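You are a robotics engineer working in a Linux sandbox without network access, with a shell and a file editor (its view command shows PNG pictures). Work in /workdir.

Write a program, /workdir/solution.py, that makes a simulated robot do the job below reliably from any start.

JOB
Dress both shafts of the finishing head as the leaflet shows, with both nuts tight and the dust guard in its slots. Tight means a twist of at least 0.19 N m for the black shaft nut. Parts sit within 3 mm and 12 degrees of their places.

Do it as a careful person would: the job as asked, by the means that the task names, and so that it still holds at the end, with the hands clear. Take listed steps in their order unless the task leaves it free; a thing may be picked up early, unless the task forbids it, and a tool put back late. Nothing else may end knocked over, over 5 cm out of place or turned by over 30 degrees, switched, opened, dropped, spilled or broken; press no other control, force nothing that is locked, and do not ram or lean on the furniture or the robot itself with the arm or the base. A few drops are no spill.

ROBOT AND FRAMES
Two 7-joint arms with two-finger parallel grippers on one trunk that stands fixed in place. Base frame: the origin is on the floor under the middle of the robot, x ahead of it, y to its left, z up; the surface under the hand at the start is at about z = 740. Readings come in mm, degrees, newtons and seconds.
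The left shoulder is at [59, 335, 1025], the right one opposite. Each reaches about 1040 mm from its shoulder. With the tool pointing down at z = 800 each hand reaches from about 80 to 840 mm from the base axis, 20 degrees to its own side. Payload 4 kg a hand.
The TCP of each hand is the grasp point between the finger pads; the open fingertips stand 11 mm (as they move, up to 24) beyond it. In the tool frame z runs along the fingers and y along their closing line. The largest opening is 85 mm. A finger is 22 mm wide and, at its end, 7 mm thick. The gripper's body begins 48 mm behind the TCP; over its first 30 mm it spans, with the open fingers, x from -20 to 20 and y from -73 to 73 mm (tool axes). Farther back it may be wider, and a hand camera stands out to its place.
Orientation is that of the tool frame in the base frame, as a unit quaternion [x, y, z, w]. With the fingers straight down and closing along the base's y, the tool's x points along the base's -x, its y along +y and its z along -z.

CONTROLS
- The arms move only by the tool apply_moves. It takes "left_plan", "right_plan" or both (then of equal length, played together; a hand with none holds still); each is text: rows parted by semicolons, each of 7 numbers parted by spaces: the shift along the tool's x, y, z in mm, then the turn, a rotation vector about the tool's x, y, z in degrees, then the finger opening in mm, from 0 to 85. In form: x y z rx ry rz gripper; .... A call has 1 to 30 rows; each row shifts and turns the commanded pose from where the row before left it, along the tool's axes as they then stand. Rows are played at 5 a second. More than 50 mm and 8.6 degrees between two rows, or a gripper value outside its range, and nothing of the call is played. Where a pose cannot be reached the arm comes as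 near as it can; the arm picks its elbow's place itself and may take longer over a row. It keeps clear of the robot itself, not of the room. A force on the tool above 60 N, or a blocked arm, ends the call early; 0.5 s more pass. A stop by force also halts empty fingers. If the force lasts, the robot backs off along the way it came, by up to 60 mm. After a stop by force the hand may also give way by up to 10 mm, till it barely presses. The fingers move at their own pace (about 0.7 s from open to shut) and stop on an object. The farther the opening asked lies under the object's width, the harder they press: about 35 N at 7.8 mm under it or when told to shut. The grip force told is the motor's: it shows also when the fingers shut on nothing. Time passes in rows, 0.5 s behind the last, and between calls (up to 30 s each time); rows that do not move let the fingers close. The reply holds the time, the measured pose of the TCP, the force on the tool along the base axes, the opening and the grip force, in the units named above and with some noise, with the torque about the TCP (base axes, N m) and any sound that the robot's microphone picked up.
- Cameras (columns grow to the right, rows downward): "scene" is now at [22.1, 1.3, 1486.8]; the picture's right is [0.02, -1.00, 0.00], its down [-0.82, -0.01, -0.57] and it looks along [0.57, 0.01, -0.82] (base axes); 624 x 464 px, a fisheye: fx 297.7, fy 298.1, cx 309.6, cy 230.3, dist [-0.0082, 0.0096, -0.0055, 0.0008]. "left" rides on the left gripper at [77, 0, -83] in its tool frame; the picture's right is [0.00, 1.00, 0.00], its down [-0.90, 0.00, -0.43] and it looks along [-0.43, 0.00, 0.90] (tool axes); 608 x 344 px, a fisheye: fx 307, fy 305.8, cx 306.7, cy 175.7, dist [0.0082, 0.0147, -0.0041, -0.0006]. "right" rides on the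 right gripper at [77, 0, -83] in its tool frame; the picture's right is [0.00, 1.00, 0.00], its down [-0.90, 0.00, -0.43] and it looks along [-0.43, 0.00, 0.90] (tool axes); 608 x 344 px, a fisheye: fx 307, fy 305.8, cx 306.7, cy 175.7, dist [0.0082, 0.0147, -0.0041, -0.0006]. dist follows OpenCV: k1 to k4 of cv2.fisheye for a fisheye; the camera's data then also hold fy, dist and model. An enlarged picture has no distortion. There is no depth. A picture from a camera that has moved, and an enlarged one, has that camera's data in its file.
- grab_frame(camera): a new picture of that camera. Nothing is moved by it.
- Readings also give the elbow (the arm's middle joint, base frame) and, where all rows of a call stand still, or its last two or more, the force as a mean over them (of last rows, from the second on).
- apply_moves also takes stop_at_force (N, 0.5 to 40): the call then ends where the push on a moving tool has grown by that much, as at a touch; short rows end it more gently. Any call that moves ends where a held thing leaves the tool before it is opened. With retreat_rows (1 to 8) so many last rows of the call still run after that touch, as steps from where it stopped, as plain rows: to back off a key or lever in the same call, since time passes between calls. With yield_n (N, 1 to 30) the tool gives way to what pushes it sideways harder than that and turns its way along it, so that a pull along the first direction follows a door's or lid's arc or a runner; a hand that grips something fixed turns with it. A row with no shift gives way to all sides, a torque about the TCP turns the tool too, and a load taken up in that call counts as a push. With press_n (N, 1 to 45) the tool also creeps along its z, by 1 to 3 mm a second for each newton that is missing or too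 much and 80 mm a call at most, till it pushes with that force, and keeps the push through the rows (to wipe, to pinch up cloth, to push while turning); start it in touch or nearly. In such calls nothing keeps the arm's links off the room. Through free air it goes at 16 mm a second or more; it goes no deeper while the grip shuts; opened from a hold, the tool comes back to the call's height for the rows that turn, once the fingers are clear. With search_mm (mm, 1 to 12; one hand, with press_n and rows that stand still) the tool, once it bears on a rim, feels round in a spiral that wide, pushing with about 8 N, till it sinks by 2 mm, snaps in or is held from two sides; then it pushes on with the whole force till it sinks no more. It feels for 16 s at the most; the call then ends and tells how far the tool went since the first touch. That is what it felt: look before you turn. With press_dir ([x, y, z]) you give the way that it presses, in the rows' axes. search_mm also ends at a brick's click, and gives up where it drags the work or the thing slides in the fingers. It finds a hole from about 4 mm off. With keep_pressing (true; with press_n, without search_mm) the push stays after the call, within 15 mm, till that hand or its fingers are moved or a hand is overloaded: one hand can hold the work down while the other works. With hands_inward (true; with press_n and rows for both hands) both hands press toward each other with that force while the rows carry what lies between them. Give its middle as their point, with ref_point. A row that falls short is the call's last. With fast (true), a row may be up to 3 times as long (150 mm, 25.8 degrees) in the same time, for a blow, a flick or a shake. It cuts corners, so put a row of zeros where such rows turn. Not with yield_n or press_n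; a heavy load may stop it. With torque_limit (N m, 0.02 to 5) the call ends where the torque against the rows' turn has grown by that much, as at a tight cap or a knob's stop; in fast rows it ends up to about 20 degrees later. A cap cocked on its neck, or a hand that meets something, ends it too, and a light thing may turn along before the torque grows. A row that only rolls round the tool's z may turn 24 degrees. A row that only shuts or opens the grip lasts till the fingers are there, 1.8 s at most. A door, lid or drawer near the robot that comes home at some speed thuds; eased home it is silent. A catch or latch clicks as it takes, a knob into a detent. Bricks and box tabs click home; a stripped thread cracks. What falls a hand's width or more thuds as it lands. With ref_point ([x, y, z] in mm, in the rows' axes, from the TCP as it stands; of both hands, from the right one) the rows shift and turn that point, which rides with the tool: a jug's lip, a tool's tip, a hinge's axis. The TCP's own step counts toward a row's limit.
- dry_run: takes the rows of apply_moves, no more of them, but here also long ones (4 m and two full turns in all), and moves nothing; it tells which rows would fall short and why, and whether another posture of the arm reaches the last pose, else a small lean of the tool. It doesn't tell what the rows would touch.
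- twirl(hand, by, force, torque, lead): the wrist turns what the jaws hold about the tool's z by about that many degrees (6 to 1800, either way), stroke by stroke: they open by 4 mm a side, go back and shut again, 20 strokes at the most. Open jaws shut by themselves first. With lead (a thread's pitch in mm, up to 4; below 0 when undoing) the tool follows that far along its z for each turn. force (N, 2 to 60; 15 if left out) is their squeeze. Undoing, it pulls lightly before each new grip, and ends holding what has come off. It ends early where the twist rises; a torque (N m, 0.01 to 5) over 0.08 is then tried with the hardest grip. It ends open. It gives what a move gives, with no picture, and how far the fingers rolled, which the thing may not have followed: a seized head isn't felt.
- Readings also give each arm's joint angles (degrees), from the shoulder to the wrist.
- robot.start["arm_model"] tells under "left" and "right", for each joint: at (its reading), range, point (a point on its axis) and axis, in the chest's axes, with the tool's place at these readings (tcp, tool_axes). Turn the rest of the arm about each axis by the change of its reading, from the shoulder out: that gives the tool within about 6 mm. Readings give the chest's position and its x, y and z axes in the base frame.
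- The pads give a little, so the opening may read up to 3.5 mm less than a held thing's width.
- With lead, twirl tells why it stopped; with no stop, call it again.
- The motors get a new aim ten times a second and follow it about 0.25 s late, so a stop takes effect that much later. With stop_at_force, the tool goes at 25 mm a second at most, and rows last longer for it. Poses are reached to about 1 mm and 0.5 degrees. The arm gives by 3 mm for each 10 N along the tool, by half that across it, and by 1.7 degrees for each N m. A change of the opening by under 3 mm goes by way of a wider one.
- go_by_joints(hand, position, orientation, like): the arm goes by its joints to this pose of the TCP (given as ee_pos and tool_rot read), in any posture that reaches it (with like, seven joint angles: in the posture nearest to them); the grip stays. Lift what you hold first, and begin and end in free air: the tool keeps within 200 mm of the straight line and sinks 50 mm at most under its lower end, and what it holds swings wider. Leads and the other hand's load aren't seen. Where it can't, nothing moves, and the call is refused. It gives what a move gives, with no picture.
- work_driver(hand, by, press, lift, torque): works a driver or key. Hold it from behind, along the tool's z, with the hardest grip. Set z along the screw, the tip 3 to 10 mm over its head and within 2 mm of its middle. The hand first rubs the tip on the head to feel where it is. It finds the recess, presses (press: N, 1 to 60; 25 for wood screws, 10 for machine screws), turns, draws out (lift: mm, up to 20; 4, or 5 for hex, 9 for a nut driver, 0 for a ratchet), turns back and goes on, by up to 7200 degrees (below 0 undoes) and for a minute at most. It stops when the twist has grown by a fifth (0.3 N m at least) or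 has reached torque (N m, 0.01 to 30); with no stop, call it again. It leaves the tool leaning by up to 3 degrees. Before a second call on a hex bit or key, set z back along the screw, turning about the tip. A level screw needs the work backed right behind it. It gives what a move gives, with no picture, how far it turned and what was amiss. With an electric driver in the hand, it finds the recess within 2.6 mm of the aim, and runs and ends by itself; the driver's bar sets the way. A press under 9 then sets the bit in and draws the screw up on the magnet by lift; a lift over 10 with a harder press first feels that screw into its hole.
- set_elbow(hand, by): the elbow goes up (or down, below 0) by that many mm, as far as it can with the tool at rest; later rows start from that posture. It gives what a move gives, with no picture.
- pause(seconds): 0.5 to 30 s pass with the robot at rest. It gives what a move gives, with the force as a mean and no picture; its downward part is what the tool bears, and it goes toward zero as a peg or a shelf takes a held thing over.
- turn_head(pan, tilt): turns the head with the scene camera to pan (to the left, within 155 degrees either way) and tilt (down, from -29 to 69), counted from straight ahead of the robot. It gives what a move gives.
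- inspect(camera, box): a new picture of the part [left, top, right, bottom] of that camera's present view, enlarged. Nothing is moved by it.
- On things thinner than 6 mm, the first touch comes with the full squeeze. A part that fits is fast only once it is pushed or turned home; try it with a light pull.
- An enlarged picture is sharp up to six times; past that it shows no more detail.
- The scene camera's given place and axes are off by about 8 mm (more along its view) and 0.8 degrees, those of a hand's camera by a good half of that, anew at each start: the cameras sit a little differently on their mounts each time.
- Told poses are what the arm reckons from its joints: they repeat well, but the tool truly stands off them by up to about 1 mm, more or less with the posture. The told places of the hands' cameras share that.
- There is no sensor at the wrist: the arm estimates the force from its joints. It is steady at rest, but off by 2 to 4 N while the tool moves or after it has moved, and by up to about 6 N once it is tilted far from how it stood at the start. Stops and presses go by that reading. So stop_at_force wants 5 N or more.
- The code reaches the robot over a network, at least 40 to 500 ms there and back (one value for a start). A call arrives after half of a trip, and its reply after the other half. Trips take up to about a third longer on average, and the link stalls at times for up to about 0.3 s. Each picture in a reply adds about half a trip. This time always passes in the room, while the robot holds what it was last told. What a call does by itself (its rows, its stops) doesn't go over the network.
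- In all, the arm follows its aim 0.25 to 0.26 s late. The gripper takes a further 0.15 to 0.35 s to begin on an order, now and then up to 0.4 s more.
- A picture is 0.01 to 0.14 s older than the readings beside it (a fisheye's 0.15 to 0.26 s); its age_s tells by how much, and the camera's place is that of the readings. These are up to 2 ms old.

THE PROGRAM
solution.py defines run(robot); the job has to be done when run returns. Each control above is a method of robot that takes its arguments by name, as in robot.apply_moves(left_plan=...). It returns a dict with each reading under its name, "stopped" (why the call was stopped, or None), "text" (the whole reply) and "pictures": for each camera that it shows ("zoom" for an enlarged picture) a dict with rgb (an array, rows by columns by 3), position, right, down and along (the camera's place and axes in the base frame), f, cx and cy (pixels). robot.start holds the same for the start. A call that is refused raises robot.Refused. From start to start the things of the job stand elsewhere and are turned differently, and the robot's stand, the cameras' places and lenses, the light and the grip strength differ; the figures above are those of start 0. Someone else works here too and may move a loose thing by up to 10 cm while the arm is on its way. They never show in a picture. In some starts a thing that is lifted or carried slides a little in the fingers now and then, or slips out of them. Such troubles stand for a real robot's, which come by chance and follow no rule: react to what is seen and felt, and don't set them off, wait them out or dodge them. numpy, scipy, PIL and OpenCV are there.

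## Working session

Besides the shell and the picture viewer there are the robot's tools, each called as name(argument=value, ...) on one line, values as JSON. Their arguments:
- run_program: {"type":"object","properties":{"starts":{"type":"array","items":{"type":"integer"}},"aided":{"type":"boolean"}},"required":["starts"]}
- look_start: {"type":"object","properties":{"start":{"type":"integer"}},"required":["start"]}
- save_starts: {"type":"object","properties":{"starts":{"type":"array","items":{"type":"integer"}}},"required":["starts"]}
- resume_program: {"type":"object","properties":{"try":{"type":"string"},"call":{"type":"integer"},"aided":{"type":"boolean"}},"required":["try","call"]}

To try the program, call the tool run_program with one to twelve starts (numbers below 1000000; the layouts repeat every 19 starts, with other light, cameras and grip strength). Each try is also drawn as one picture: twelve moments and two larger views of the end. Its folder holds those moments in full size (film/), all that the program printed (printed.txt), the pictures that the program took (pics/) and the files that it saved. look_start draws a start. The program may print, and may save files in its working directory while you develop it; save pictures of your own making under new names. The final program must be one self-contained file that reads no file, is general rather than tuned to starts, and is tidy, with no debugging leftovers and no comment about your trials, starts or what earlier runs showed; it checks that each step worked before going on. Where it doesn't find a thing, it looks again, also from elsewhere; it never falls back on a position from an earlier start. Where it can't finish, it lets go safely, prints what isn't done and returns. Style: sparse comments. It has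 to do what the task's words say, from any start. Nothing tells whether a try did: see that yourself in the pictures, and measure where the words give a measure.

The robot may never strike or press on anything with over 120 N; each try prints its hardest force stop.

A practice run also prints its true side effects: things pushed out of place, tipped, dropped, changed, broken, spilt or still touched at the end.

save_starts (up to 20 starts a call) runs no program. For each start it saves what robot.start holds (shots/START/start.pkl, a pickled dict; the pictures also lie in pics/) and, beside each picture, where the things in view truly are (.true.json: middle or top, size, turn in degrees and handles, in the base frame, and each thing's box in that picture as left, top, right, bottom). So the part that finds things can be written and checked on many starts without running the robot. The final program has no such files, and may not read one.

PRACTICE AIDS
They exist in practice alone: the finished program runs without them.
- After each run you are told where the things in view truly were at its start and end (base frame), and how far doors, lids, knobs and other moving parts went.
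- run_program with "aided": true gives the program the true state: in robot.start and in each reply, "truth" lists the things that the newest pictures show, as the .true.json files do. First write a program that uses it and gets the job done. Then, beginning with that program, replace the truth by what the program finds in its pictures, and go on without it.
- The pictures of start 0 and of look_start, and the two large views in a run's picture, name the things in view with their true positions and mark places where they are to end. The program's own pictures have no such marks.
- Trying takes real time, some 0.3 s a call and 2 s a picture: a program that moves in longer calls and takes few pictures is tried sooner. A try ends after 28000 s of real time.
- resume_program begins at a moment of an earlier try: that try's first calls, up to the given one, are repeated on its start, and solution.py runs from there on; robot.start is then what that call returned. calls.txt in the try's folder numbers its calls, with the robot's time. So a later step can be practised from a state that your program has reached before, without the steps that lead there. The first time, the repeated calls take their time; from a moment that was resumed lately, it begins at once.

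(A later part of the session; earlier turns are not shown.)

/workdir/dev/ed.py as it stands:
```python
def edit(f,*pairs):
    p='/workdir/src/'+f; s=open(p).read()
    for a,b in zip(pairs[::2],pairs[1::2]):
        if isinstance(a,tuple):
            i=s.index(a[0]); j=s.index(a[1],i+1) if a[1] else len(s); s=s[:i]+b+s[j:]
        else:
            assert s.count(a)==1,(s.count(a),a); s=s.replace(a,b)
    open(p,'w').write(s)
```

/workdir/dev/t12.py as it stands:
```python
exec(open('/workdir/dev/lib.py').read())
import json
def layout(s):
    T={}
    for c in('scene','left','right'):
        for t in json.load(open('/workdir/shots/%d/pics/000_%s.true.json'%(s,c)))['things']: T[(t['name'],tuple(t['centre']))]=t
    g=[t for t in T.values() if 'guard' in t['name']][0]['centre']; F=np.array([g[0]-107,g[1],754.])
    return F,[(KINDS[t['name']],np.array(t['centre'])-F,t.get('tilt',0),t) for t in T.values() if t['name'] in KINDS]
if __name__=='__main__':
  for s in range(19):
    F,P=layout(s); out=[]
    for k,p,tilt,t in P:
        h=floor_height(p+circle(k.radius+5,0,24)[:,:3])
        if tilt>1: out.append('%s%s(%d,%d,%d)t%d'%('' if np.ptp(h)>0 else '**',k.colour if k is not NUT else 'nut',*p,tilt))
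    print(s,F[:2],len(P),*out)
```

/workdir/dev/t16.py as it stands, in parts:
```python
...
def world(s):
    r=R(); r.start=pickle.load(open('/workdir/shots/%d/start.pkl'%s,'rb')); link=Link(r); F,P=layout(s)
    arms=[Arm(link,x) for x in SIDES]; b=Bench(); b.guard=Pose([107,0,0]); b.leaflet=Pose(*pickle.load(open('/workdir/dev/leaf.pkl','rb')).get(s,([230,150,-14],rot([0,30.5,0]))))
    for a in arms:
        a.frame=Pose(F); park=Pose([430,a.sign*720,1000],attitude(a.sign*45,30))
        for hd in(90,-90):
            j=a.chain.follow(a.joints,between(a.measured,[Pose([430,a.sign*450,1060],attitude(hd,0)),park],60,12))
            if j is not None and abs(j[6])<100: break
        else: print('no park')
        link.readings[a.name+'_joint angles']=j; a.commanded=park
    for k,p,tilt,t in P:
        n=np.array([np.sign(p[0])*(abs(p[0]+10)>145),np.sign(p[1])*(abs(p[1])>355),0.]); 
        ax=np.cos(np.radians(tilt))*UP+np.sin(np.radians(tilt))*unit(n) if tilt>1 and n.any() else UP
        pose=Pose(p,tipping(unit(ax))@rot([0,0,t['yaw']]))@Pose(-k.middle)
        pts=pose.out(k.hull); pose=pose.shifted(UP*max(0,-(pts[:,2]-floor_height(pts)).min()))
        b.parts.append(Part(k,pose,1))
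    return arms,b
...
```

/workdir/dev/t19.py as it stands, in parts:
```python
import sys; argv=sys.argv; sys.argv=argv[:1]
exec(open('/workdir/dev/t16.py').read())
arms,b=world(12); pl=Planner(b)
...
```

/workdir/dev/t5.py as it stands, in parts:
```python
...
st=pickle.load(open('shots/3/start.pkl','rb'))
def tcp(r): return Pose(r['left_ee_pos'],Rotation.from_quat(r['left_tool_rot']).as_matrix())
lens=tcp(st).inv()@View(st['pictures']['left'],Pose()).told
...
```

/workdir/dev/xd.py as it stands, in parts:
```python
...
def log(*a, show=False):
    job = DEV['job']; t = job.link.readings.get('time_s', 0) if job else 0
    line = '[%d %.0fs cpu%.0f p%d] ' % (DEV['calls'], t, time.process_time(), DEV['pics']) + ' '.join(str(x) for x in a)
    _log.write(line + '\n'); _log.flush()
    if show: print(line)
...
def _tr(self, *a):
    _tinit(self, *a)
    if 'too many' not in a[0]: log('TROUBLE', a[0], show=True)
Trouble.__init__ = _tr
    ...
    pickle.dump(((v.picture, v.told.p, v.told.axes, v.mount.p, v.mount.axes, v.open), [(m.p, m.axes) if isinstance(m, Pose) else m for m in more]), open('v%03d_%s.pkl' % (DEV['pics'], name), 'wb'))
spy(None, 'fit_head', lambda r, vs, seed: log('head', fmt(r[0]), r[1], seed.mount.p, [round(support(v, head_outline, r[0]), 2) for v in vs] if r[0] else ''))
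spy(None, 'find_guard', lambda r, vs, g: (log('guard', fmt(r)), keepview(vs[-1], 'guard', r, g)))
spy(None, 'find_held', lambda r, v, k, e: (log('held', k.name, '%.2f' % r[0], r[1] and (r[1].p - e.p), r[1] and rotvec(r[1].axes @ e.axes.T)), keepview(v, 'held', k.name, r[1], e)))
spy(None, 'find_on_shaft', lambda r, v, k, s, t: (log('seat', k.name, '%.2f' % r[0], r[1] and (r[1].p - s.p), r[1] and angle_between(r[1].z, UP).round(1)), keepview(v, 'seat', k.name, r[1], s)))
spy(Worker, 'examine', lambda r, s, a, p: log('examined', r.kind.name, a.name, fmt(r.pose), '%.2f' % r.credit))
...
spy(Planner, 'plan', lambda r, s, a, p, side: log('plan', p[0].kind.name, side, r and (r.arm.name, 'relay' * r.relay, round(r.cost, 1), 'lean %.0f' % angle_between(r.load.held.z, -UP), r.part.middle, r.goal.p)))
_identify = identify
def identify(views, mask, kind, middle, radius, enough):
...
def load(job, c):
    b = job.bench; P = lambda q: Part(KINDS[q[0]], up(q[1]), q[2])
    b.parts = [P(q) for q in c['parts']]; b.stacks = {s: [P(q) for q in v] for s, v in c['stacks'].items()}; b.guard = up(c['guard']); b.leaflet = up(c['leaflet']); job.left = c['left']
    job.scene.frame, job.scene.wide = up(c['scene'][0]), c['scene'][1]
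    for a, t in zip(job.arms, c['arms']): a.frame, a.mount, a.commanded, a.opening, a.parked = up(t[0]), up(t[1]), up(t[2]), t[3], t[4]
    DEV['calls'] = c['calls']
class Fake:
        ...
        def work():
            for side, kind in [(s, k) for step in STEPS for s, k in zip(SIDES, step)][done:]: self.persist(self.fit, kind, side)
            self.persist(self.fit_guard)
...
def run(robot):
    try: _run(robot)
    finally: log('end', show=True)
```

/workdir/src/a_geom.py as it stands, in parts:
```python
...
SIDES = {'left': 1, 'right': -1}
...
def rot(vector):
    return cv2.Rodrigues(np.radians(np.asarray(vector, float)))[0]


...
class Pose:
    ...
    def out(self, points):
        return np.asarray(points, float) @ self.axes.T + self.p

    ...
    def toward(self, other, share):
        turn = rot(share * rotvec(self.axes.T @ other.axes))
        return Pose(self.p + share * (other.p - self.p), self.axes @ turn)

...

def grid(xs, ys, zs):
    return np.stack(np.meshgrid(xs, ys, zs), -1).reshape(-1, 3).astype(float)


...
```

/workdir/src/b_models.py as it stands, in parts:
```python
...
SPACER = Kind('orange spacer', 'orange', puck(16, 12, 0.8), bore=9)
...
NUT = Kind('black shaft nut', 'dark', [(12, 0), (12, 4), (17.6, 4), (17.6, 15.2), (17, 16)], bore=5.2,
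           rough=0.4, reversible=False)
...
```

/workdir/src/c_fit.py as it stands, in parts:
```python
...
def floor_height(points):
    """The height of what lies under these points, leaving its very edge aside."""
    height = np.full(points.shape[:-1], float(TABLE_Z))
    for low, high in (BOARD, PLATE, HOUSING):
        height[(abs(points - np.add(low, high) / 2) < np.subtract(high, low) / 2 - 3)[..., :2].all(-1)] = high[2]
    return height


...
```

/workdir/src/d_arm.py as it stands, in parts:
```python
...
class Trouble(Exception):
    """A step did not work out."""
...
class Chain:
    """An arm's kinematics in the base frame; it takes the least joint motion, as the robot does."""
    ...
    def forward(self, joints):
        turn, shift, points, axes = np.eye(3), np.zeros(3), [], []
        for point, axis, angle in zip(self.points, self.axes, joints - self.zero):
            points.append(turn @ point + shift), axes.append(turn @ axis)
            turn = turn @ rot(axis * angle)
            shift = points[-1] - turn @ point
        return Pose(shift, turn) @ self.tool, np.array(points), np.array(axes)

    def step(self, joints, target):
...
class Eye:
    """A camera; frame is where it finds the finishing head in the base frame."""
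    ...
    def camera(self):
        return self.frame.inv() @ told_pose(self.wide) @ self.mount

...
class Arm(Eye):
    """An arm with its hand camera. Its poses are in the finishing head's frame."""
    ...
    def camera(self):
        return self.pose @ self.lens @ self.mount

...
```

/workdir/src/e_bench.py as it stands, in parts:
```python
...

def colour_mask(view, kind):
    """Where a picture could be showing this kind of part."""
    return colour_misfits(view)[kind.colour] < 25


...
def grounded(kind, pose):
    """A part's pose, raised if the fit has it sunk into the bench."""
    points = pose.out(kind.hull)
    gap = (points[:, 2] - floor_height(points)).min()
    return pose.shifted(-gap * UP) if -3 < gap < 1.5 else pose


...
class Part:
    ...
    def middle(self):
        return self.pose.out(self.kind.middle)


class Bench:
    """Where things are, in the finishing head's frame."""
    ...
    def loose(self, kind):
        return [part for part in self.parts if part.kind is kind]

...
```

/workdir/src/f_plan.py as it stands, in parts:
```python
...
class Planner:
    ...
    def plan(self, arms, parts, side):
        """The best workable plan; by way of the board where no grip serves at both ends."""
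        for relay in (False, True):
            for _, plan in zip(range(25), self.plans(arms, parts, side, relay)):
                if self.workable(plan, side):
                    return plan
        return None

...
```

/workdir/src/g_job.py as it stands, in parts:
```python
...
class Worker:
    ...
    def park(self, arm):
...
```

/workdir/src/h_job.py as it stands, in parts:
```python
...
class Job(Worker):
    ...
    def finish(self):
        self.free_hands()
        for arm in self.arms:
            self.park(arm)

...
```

```bash
cd /workdir; cat > /tmp/e.py <<'E'
exec(open('/workdir/dev/ed.py').read())
edit('a_geom.py',"def grid(xs, ys, zs):\n    return np.stack(np.meshgrid(xs, ys, zs), -1).reshape(-1, 3).astype(float)","def grid(*values):\n    return np.stack(np.meshgrid(*values), -1).reshape(-1, len(values)).astype(float)")
s=open('/workdir/dev/xd.py').read()
s=s.replace("    finally: log('end', show=True)","    except Exception: log(traceback.format_exc()); print('CRASH', *traceback.format_exc().split('\\n')[-5:])\n    log('end', show=True)")
open('/workdir/dev/xd.py','w').write(s)
E
python3 /tmp/e.py; grep -B3 'no clear way' runs/017_start3/log.txt runs/017_start4/log.txt -h | cut -c1-190; grep -h -A1 'set_elbow\|go_by' runs/017_start3/log.txt | cut -c1-220 | head -12
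cat > dev/mock.py <<'E'
import sys; argv=sys.argv; sys.argv=argv[:1]
exec(open('/workdir/dev/t16.py').read())
class Mock:
    class Refused(Exception): pass
    def __init__(s,n):
        s.start=pickle.load(open('/workdir/shots/%d/start.pkl'%n,'rb')); s.r=dict(s.start); s.t=0; s.short=0
        s.ch={h:Chain(s.start,h) for h in SIDES}; s.j={h:np.array(s.start[h+'_joint angles']) for h in SIDES}
        s.c={h:s.ch[h].forward(s.j[h])[0] for h in SIDES}; s.reply()
    def reply(s):
        for h in SIDES:
            s.r[h+'_ee_pos']=s.c[h].p; s.r[h+'_tool_rot']=Rotation.from_matrix(s.c[h].axes).as_quat(); s.r[h+'_joint angles']=s.j[h]
        s.r.update(stopped=None,text='',time_s=s.t); return dict(s.r)
    def apply_moves(s,left_plan=None,right_plan=None,**k):
        h='left' if left_plan else 'right'
        for row in (left_plan or right_plan).split(';'):
            v=np.array(row.split(),float); assert np.linalg.norm(v[:3])<=50 and np.linalg.norm(v[3:6])<=8.6 or np.linalg.norm(v[:5])<3 and abs(v[5])<=24,v
            s.c[h]=s.c[h]@Pose(v[:3],rot(v[3:6])); j=s.ch[h].step(s.j[h],s.c[h]); s.t+=.2
            if j is None or (j<s.ch[h].limits[:,0]).any() or (j>s.ch[h].limits[:,1]).any(): s.short+=1
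            else: s.j[h]=j
        s.t+=1; return s.reply()
    def pause(s,seconds): s.t+=seconds; return s.reply()
    def twirl(s,**k): return s.reply()
    def set_elbow(s,hand,by):
        j=s.j[hand]; z0=s.ch[hand].forward(j)[1][3,2]
        for _ in range(60):
            t,p,a=s.ch[hand].forward(j); J=np.vstack([np.cross(a,t.p-p).T/1000,a.T]); n=np.linalg.svd(J)[2][-1]
            c=[q for q in (s.ch[hand].step(j+2*n*g,s.c[hand]) for g in(1,-1)) if q is not None]
            b=max(c,key=lambda q:s.ch[hand].forward(q)[1][3,2])
            if s.ch[hand].forward(b)[1][3,2]<=p[3,2] or p[3,2]>z0+by: break
            j=b
        s.j[hand]=j; s.t+=2; return s.reply()
    def go_by_joints(s,hand,position,orientation,like):
        T=Pose(position,Rotation.from_quat(orientation).as_matrix()); j=np.array(like,float); a=s.ch[hand].forward(j)[0]
        for x in np.linspace(.1,1,10): j=s.ch[hand].step(j,a.toward(T,x))
        s.j[hand],s.c[hand]=j,T; s.t+=5; return s.reply()
def sim(n):
    r=Mock(n); _,b=world(n); F,P=layout(n); out=[]
    while len(b.loose(NUT))<2: b.parts.append(Part(NUT,Pose([-90,-60,0]) if n!=5 else Pose([165,-163,-14]),1))
    while len(b.loose(SPACER))<4: b.parts.append(Part(SPACER,Pose([159,-81,-14]),1))
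    for q in b.parts: q.pose=grounded(q.kind,q.pose)
    def ti(self,*a):
        Exception.__init__(self,*a)
        if 'too many' not in a[0]: out.append('[%s: %s]'%(sys._getframe(1).f_code.co_name+'<'+sys._getframe(2).f_code.co_name+'<'+sys._getframe(3).f_code.co_name,a[0][4:]))
    Trouble.__init__=ti
    class V:
        def __init__(s,a): s.camera=a.camera()
    class J(Job):
        def find_station(s): s.scene.frame=Pose(F); s.bench.__dict__.update(b.__dict__)
        def survey(s): [s.park(a) for a in s.arms]
        def regard_load(s,a): pass
        def pick(s,plan):
            if plan.relay: out.append('relay-'+plan.part.kind.colour)
            Job.pick(s,plan)
        def drag(s,*a): out.append('drag'); Job.drag(s,*a); a[0].pose=Pose([*a[0].middle[:2],floor_height(a[0].middle[None])[0]])
    Arm.holds=lambda s,w:True; Eye.look=lambda s,p:V(s); Eye.glance=lambda s:V(s); Bench.survey=lambda s,v:[]
    G=globals(); G['colour_mask']=lambda *a:None; G['fit_head']=lambda vs,seed:(setattr(seed,'mount',Pose()),(Pose(),5))[1]
    G['identify']=lambda vs,m,k,mid,*a:(1,min(b.loose(k),key=lambda q:np.linalg.norm(q.middle-mid)).pose)
    G['settle']=lambda vs,k,p,*a,**kw:(1,p); G['find_on_shaft']=lambda v,k,seat,t:(1,seat)
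    G['find_guard']=lambda vs,g,*a:g
    job=J(r); t=time.time()
    try: job.work(); job.finish()
    except Trouble as e: out.append('STOP %s'%job.left[0])
    print(n,'cpu %.0f sim %.0f short %d'%(time.time()-t,r.t,r.short),*[o for k,o in enumerate(out) if o not in out[max(0,k-2):k]],flush=True)
for n in map(int,argv[1:]): sim(n)
E
cat > dev/mockall.sh <<'E'
cd /workdir; python3 dev/mock.py 0 2 4 6 8 10 12 14 16 18 > /tmp/o1 2>&1 &  python3 dev/mock.py 1 3 5 7 9 11 13 15 17 > /tmp/o2 2>&1; wait; cat /tmp/o1 /tmp/o2 | cut -c1-${1:-400}
E
timeout 500 python3 dev/mock.py 3 2>&1 | tail -8 | cut -c1-600
```

```text
[41 80s cpu10 p13]     set_elbow r {'by': 150} [-27.  -30.7 217.4] F [-2.2 -0.7 -1.8] w 85.3 0.0 j [  38   18   -9  120   73   27 -100]  right hand out of reach, approached as far as the arm
[44 85s cpu10 p14]     apply_moves r  [-127.   -94.   246.4] F [-0.2  0.6 -1.8] w 85.3 0.0 j [-22   8 -59 118  12  39 -10] 
[45 86s cpu10 p14]     set_elbow r {'by': 150} [-127.   -94.   246.6] F [ 0.   0.7 -1.8] w 85.3 0.1 j [-22   8 -59 118  12  39 -10]  right hand out of reach, approached as far as the arm can
[47 87s cpu10 p15] TROUBLE the right arm finds no clear way
[47 87s cpu10 p15] TROUBLE the right arm finds no clear way
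--
[56 105s cpu11 p17]     apply_moves r  [-38.3 -46.5 228.2] F [-2.5  0.4 -1.6] w 85.3 0.1 j [-33  29 -65 125  59   3 -23] 
[57 107s cpu11 p17]     set_elbow r {'by': 150} [-37.9 -46.8 227.9] F [-2.1 -1.  -1.4] w 85.3 0.0 j [-32  28 -63 125  27   2   8]  right hand out of reach, approached as far as the arm can: 
[59 108s cpu12 p18] head [-6.6 -1.3 12.7] tilt 0.0 yaw 0 5 [ 2.6  2.6 -5. ] [0.85, 0.89, 0.78, 0.87, 0.85]
[59 108s cpu12 p18] TROUBLE the right arm finds no clear way
--
[29 49s cpu2 p11]     set_elbow l {'by': 150} [-49.2 -11.8 218.9] F [ 0.4  0.8 -1. ] w 85.1 0.0 j [ 18  34 -23 106 -41 -19  46]  left hand out of reach, approached as far as the arm can: row
[31 50s cpu3 p12] head [-18.9 -10.8  11.3] tilt 0.0 yaw 1 2 [ 3.5 -3.3 -5.8] [0.78, 0.77, 0.11, 0.14, 0.25]
[31 50s cpu4 p12] head [-22.7  -5.4   5. ] tilt 0.0 yaw 0 5 [-0.5  1.5  0. ] [0.81, 0.84, 0.77, 0.81, 0.84]
[31 50s cpu4 p12] TROUBLE the left arm finds no clear way
--
[48 84s cpu4 p16]     apply_moves r  [-49.8  11.1 218.7] F [3.9 0.2 2.1] w 85.1 0.2 j [  4  36 -38 111 -48 -28  57] 
[49 86s cpu4 p16]     set_elbow r {'by': 150} [-49.9  10.5 219.4] F [ 3.6 -2.3  1.1] w 85.1 0.1 j [ 15  32 -22 111 -37 -21  40]  right hand out of reach, approached as far as the arm can: ro
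[51 87s cpu5 p17] head [-21.9  -4.8   4.5] tilt 0.0 yaw 0 5 [-5.2  2.2 -3.4] [0.81, 0.87, 0.8, 0.78, 0.74]
[51 87s cpu6 p17] TROUBLE the right arm finds no clear way
[2 10s cpu0 p0]     go_by_joints l  [ 429.7  719.7 1059.9] F [-0.5  1.6  0.1] w 85.3 0.1 j [-48  15  -1  92  -1  48   2] 
[3 11s cpu0 p0]     apply_moves r  [ 429.9 -162.8 1090.1] F [-1.1 -2.4 -3. ] w 85.3 0.1 j [-10  18 -48  82  14  85 143] 
[4 18s cpu0 p0]     go_by_joints r  [ 429.7 -720.4 1060.1] F [-0.2 -0.9 -1.9] w 85.3 0.1 j [-49  15  -2  92   0  48   2] 
[12 21s cpu1 p6] guard [107.2   0.2  -0.6] tilt 0.6 yaw 0
--
[15 28s cpu1 p7]     set_elbow l {'by': 150} [-23.1  31.1 218.8] F [-0.3  2.4 -0.5] w 85.3 0.0 j [ 36  22 -17 113  71  30 -96]  left hand out of reach, approached as far as the arm can: row 1
[18 32s cpu1 p8]     apply_moves l  [-124.6   96.1  246.3] F [ 0.   1.8 -0.5] w 85.3 0.1 j [-18  18 -69 113  31  43 -28] 
[19 34s cpu1 p8]     set_elbow l {'by': 150} [-123.5   96.2  246. ] F [-0.1  0.7  0.7] w 85.3 0.0 j [  7  10 -35 113  10  39  -9]  left hand out of reach, approached as far as the arm can: row 1
[22 37s cpu1 p9]     apply_moves l  [ -0.6   4.7 217.9] F [0.9 2.7 0.1] w 85.3 0.0 j [-14  42 -57  98   9  28  46] 
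[23 40s cpu1 p9]     set_elbow l {'by': 150} [ -0.9   4.4 218.1] F [0.8 1.6 2.2] w 85.3 0.0 j [  3  32 -26  99 -36  33  83]  left hand out of reach, approached as far as the arm can: row 1
[26 43s cpu1 p10]     apply_moves l  [-21.2  61.5 230.1] F [-0.3  2.9  0. ] w 85.3 0.0 j [  2  37 -25  80 -16  67  97] 
[27 44s cpu2 p10]     set_elbow l {'by': 150} [-21.2  61.9 230.3] F [0.  1.6 0.1] w 85.3 0.0 j [  9  36 -13  80 -24  69 102]  left hand out of reach, approached as far as the arm can: row 1
3 cpu 39 sim 890 short 36 relay-dark [fit_guard<persist<work: d] STOP the dust guard in its slots
```

```bash
cd /workdir; ls; wc -l src/*.py; ls dev runs
```

```text
__pycache__
dev
pics
runs
shots
solution.py
src
start0
  121 src/a_geom.py
  205 src/b_models.py
  229 src/c_fit.py
  259 src/d_arm.py
  264 src/e_bench.py
  279 src/f_plan.py
  171 src/g_job.py
  231 src/h_job.py
 1759 total
dev:
base.py
build.sh
ed.py
gfit.py
handgeo.py
headgeo.py
kin.py
lay.py
leaf.pkl
lib.py
mock.py
mockall.sh
mont.py
partgeo.py
scene_reg.pkl
sv.py
t1.py
t10.py
t11.py
t12.py
t13.py
t14.py
t15.py
t16.py
t17.py
t18.py
t19.py
t2.py
t20.py
t3.py
t4.py
t5.py
t6.py
t7.py
t8.py
t9.py
tri.py
x1.py
x2.py
x3.py
xd.py
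xh.py
xs.py

runs:
002_start1
003_start0
004_start0
005_start3
006_start4
007_start4
008_start3
009_start3
010_start3
011_start3
012_start3
013_start3
014_start4
014_start5
015_start0
015_start1
015_start10
015_start2
015_start3
015_start6
015_start7
015_start8
015_start9
016_start2
016_start7
017_start0
017_start2
017_start3
017_start4
017_start7
```

```bash
cd /workdir; cat src/a_geom.py src/b_models.py
```

```text
"""Dress both shafts of the finishing head, tighten the nuts and fit the dust guard."""
from dataclasses import dataclass, field

import cv2
import numpy as np
from scipy.spatial.transform import Rotation

UP = np.array([0.0, 0.0, 1.0])
SIDES = {'left': 1, 'right': -1}


# ---------------------------------------------------------------- geometry (mm, degrees)

def unit(v):
    return v / np.maximum(np.linalg.norm(v, axis=-1, keepdims=True), 1e-12)


def rot(vector):
    return cv2.Rodrigues(np.radians(np.asarray(vector, float)))[0]


def rotvec(matrix):
    return Rotation.from_matrix(matrix).as_rotvec(degrees=True)


def wrap(angle, period=360):
    return (angle + period / 2) % period - period / 2


def angle_between(a, b):
    return np.degrees(np.arccos(np.clip(unit(a) @ unit(b), -1, 1)))


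def bearing(v):
    return np.degrees(np.arctan2(v[1], v[0]))


def tipping(axis):
    """The least rotation that takes the vertical to this axis."""
    hinge = np.cross(UP, axis)
    if np.linalg.norm(hinge) < 1e-9:
        hinge = np.array([1.0, 0, 0])
    return rot(unit(hinge) * angle_between(UP, axis))


def attitude(heading, lean):
    """Tool axes with the camera toward heading and the fingers leaning that way too."""
    return rot([0, 0, heading]) @ rot([0, -lean, 0]) @ np.diag([1.0, -1, -1])


class Pose:
    def __init__(self, p=(0, 0, 0), axes=None):
        self.p = np.array(p, float)
        self.axes = np.eye(3) if axes is None else axes

    def __matmul__(self, other):
        return Pose(self.out(other.p), self.axes @ other.axes)

    def inv(self):
        return Pose(-self.p @ self.axes, self.axes.T)

    def out(self, points):
        return np.asarray(points, float) @ self.axes.T + self.p

    def into(self, points):
        return (np.asarray(points, float) - self.p) @ self.axes

    def shifted(self, by):
        return Pose(self.p + by, self.axes)

    def toward(self, other, share):
        turn = rot(share * rotvec(self.axes.T @ other.axes))
        return Pose(self.p + share * (other.p - self.p), self.axes @ turn)

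    def gap(self, other):
        return np.linalg.norm(self.p - other.p), np.linalg.norm(rotvec(self.axes.T @ other.axes))

    @property
    def z(self):
        return self.axes[:, 2]


def spin(angle):
    return Pose(axes=rot([0, 0, angle]))


def circle(radius, z, count, x=0.0, y=0.0):
    """Edge samples: rows of point and tangent."""
    a = (np.arange(count) + 0.3) * 2 * np.pi / count
    c, s = np.cos(a), np.sin(a)
    return np.c_[x + radius * c, y + radius * s, z + 0 * a, -s, c, 0 * a]


def segment(a, b, count):
    a, b = np.array(a, float), np.array(b, float)
    share = 0.08 + 0.84 * (np.arange(count) + 0.5) / count
    return np.c_[a + share[:, None] * (b - a), np.tile(unit(b - a), (count, 1))]


def rectangle(x, y, z, half_x, half_y, count):
    ends = [(x + i * half_x, y + j * half_y, z) for i, j in ((1, 1), (-1, 1), (-1, -1), (1, -1))]
    return np.vstack([segment(ends[k - 1], ends[k], count) for k in range(4)])


def grid(*values):
    return np.stack(np.meshgrid(*values), -1).reshape(-1, len(values)).astype(float)


def corners(box):
    return grid(*zip(*box))


def box_distance(points, low, high):
    d = np.maximum(np.asarray(low) - points, points - np.asarray(high))
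    return np.linalg.norm(np.maximum(d, 0), axis=-1) + np.minimum(d.max(-1), 0)


def cylinder_distance(points, radius, low, high):
    a = np.hypot(points[..., 0], points[..., 1]) - radius
    b = np.maximum(low - points[..., 2], points[..., 2] - high)
    return np.hypot(np.maximum(a, 0), np.maximum(b, 0)) + np.minimum(np.maximum(a, b), 0)


# ---------------------------------------------------------------- shapes of the kit

RAY_STEPS = np.array([0.7, 1.5, 3, 5, 8, 12, 17, 23, 30, 40])


@dataclass(eq=False)
class Kind:
    """A part turned about its z axis; its origin is the middle of its underside."""
    name: str
    colour: str
    profile: list                   # (radius, z) up the outside
    bore: float = 0                 # radius of a round hole; 0 for the square one
    marks: list = field(default_factory=list)
    rough: float = 0                # unevenness of the rim
    hub: bool = False               # gripped by a raised hub
    reversible: bool = True

    def __post_init__(self):
        self.radii, self.levels = np.array(self.profile, float).T
        self.radius, self.height = self.radii.max(), self.levels[-1]
        self.grip_radius = self.radii[-1] if self.hub else self.radius
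        self.grip_floor = self.levels[-2] if self.hub else 0.0
        self.middle = np.array([0, 0, self.height / 2])
        rings = [(r, z, self.rough if r > self.radius - 4 else 0) for r, z in self.profile]
        rings += [(r, z, 0) for r, z in self.marks]
        if self.bore:
            rings += [(self.bore + 0.7, z, 0) for z in (0, self.height)]
            rings += [(self.bore, z, 0) for z in (0.8, self.height - 0.8)]
        edges = [(circle(r, z, 24 if r < 12 else 40), rough) for r, z, rough in rings]
        self.edges = np.vstack([np.c_[e, np.full(len(e), rough)] for e, rough in edges])
        square = np.vstack([rectangle(0, 0, z, 6.7, 6.7, 10) for z in (0, self.height)])
        self.square = np.c_[square, np.zeros(len(square))]
        shell = self.profile + [(share * self.radii[0], 0) for share in (0.5, 0.75)]
        self.hull = np.vstack([circle(r, z, 20)[:, :3] for r, z in shell])

    def solid(self, points):
        r, z = np.hypot(points[..., 0], points[..., 1]), points[..., 2]
        if self.bore:
            wall = r > self.bore + 0.9 * (abs(z - self.height / 2) > self.height / 2 - 0.8) + 0.1
        else:
            wall = abs(points[..., :2]).max(-1) > 6.8
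        outer = np.interp(z, self.levels + 1e-3 * np.arange(len(self.levels)), self.radii)
        return wall & (r < outer - 0.1) & (z > 0.1) & (z < self.height - 0.1)

    def outline(self, eye, square=True):
        """Edge samples seen from eye: point, tangent, unevenness."""
        edges = [self.edges]
        if square and not self.bore:
            edges.append(self.square)
        reach = np.hypot(*eye[:2])
        if reach > 2 * self.radius:
            low, high = self.levels[self.radii == self.radius][[0, -1]]
            for sign in (1, -1):
                turn = rot([0, 0, bearing(eye) + sign * np.degrees(np.arccos(self.radius / reach))])
                side = segment(turn @ [self.radius, 0, low], turn @ [self.radius, 0, high], 5)
                edges.append(np.c_[side, np.full(5, self.rough)])
        edges = np.vstack(edges)
        rays = edges[:, None, :3] + RAY_STEPS[:, None] * unit(eye - edges[:, :3])[:, None]
        return edges[~self.solid(rays).any(1)]

    def round_outline(self, eye):
        return self.outline(eye, square=False)

    def distance(self, points):
        if not self.hub:
            return cylinder_distance(points, self.radius, 0, self.height)
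        return np.minimum(cylinder_distance(points, self.radius, 0, self.grip_floor),
                          cylinder_distance(points, self.grip_radius, 0, self.height))


def puck(radius, height, chamfer):
    return [(radius - chamfer, 0), (radius, chamfer), (radius, height - chamfer), (radius - chamfer, height)]


def wheel(name, colour, radius, thickness, marks=(), rough=0.0):
    profile = puck(radius, thickness, 3) + [(16, thickness), (16, thickness + 12)]
    return Kind(name, colour, profile, marks=[(16, 0), *marks], rough=rough, hub=True, reversible=False)


FLANGE = Kind('steel flange', 'steel', puck(24, 9, 0.9), bore=9.1)
SPACER = Kind('orange spacer', 'orange', puck(16, 12, 0.8), bore=9)
RED = Kind('red scouring drum', 'red', puck(29, 32, 1), marks=[(16, 0), (16, 32)])
BLUE = Kind('blue scouring drum', 'blue', puck(29, 32, 1), marks=[(16, 0), (16, 32)])
BRASS = Kind('brass edge burnisher', 'brass', puck(27, 18, 1), marks=[(16, 0), (16, 18)])
BRISTLE = wheel('black bristle wheel', 'dark', 51, 20, [(30, 0), (30, 20.8)], 1.0)
MOP = wheel('white cloth mop', 'cream', 47, 18, [(r, z) for r in (24, 32, 40) for z in (0, 18)], 1.0)
FELT = wheel('green felt wheel', 'green', 40, 16)
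NUT = Kind('black shaft nut', 'dark', [(12, 0), (12, 4), (17.6, 4), (17.6, 15.2), (17, 16)], bore=5.2,
           rough=0.4, reversible=False)

# The leaflet's steps 2 to 9: what goes on the left (scour) and the right (polish) shaft.
STEPS = [(FLANGE, FLANGE), (RED, BRISTLE), (SPACER, SPACER), (BLUE, MOP),
         (SPACER, SPACER), (BRASS, FELT), (FLANGE, FLANGE), (NUT, NUT)]
KIT = [kind for step in STEPS for kind in step]

# The head's frame: on the board midway between the shafts, x toward the guard.
BENCH_Z = 754
SHAFT_Y, COLLAR_Z = 68, 40
SQUARE_TOP = {'left': 160, 'right': 168}
STUD = 21.3
SLOT_X, SLOT_Y, SLOT_Z = 59, 50, 28
BOARD = ((-160, -360, -14), (140, 360, 0))
PLATE = ((-51, -125, 0), (67, 125, 8))
HOUSING = ((-33, -105, 0), (33, 105, 34))
TABLE = ((-220, -1200, -54), (600, 400, -14))
TRAY = ((50, -640, -14), (420, -390, 12))
TABLE_Z = BOARD[0][2]
GUARD = ((-2.5, -100, 0), (2.5, 100, 105))
CLIPS = Pose([107, 0, 0])                             # the guard's rack on the board
LEAFLET_STAND = ((0, -211, 0), (200, 211, 301))       # along the leaning sheet, with its back leg
LEAFLET_LEAN = 30.5


def head_outline(eye):
    edges, blockers = [], []
    for side, sign in SIDES.items():
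        y, top = sign * SHAFT_Y, SQUARE_TOP[side]
        edges += [circle(20, COLLAR_Z, 40, y=y), circle(4, top + STUD, 20, y=y),
                  rectangle(0, y, top, 6, 6, 4),
                  rectangle(SLOT_X, sign * SLOT_Y, SLOT_Z, 6.6, 12.1, 5),
                  rectangle(SLOT_X, sign * SLOT_Y, SLOT_Z, 2.4, 8.2, 5)]
        edges += [segment((i, y + j, COLLAR_Z), (i, y + j, top), 10) for i in (-6, 6) for j in (-6, 6)]
        blockers += [((-5.8, y - 5.8, 0), (5.8, y + 5.8, top - 0.1)),
                     ((-4.5, y - 4.5, 0), (4.5, y + 4.5, top + STUD - 1))]
    edges = np.vstack(edges)
    rays = edges[:, None, :3] + np.arange(2, 170, 4)[:, None] * unit(eye - edges[:, :3])[:, None]
    hidden = np.any([(box_distance(rays, *box) < 0).any(1) for box in blockers], axis=0)
    return np.c_[edges, np.zeros(len(edges))][~hidden]


def guard_outline(eye):
    """The guard stands on its two tabs, across x."""
    near = 2.5 * np.sign(eye[0])
    edges = [segment((x, -92, 104.5), (x, 92, 104.5), 30) for x in (-2.5, 2.5)]
    edges += [segment((near, a, 19), (near, b, 19), 8) for a, b in ((-92, -60), (-40, 40), (60, 92))]
    for sign in (1, -1):
        faces = (near, -near) if sign * eye[1] > 100 else (near,)
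        edges += [segment((x, sign * 100, 27), (x, sign * 100, 96), 20) for x in faces]
        edges += [segment((near, sign * y, 3), (near, sign * y, 18), 4) for y in (42, 58)]
    edges = np.vstack(edges)
    return np.c_[edges, np.full(len(edges), 0.2)]


def leaflet_outline(eye):
    ends = [(0, y, z) for y, z in ((-211, 0), (211, 0), (211, 301), (-211, 301))]
    return np.c_[np.vstack([segment(ends[k - 1], ends[k], 40) for k in range(4)]), np.ones(160)]


def station_outline(eye):
    tops = [rectangle(*np.mean(box, 0)[:2], box[1][2], *np.ptp(box, axis=0)[:2] / 2, count)
            for box, count in ((BOARD, 40), (PLATE, 12))]
    edges = np.vstack(tops)
    return np.vstack([np.c_[edges, np.full(len(edges), 0.5)], head_outline(eye)])


# ---------------------------------------------------------------- shape of the hand

PAD_HALF = 11


def finger_tip(opening):
    """How far the fingertips stand beyond the TCP."""
    return np.sqrt(57.5 ** 2 - (opening / 2 - 5.5) ** 2) - 33


def finger_corners(opening, sign):
    tip = finger_tip(opening)
    pad = grid([-12, 12], sign * (opening / 2 + np.array([-0.5, 8])), [tip + 1, tip - 38])
    link = grid([-14, 14], sign * (opening / 2 + np.array([0, 30])), [tip - 38, tip - 50])
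    return np.vstack([pad, link])


def box_points(xs, ys, zs, spacing):
    """Rows of point and radius over the faces of a box."""
    points = grid(*[np.linspace(a, b, 2 + int(abs(b - a) / spacing - 1e-6)) for a, b in (xs, ys, zs)])
    faces = ((points == points.min(0)) | (points == points.max(0))).any(1)
    return np.c_[points[faces], np.zeros(faces.sum())]


def finger_points(opening):
    tip, y = finger_tip(opening), opening / 2
    one = np.vstack([box_points((-PAD_HALF, PAD_HALF), (y, y + 7.5), (tip - 7, tip), 7.5),
                     box_points((-PAD_HALF, PAD_HALF), (y, y + 13), (tip - 38, tip - 8), 10)])
    return np.vstack([one, one * [1, -1, 1, 1]])


def body_points(opening):
    tip, y = finger_tip(opening), opening / 2
    knuckles = np.array([(0, y + 14, tip - 48, 16), (0, y / 2 + 37, -52, 15), (0, y / 2 + 20, -50, 20),
                         (0, y / 4 + 48, -76, 15)])
    palm = box_points((-20, 20), (-36, 36), (-100, -49), 11)
    camera = box_points((-12, 12), (-12, 12), (-12, 12), 9)
    camera[:, :3] = Pose([82, 0, -94], rot([0, -25, 0])).out(camera[:, :3])
    rest = [(0, 0, -z, 40) for z in range(130, 250, 28)] + [(0, 0, -270, 50), (0, 0, -310, 55)]
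    rest += [(36 * np.cos(a), 36 * np.sin(a), -103, 3) for a in np.arange(14) * np.pi / 7]
    rest += [(-40, 0, -94, 19), (-40, 0, -108, 19), (45, 0, -116, 7), (58, 0, -109, 7)]
    rest += [(56, side, -148, 19) for side in (-30, 0, 30)]
    return np.vstack([knuckles, knuckles * [1, -1, 1, 1], palm, camera, rest])


def hand_points(opening):
    """The hand as rows of point and radius, with a margin round its body."""
    return np.vstack([finger_points(opening), body_points(opening) + [0, 0, 0, 4]])
```

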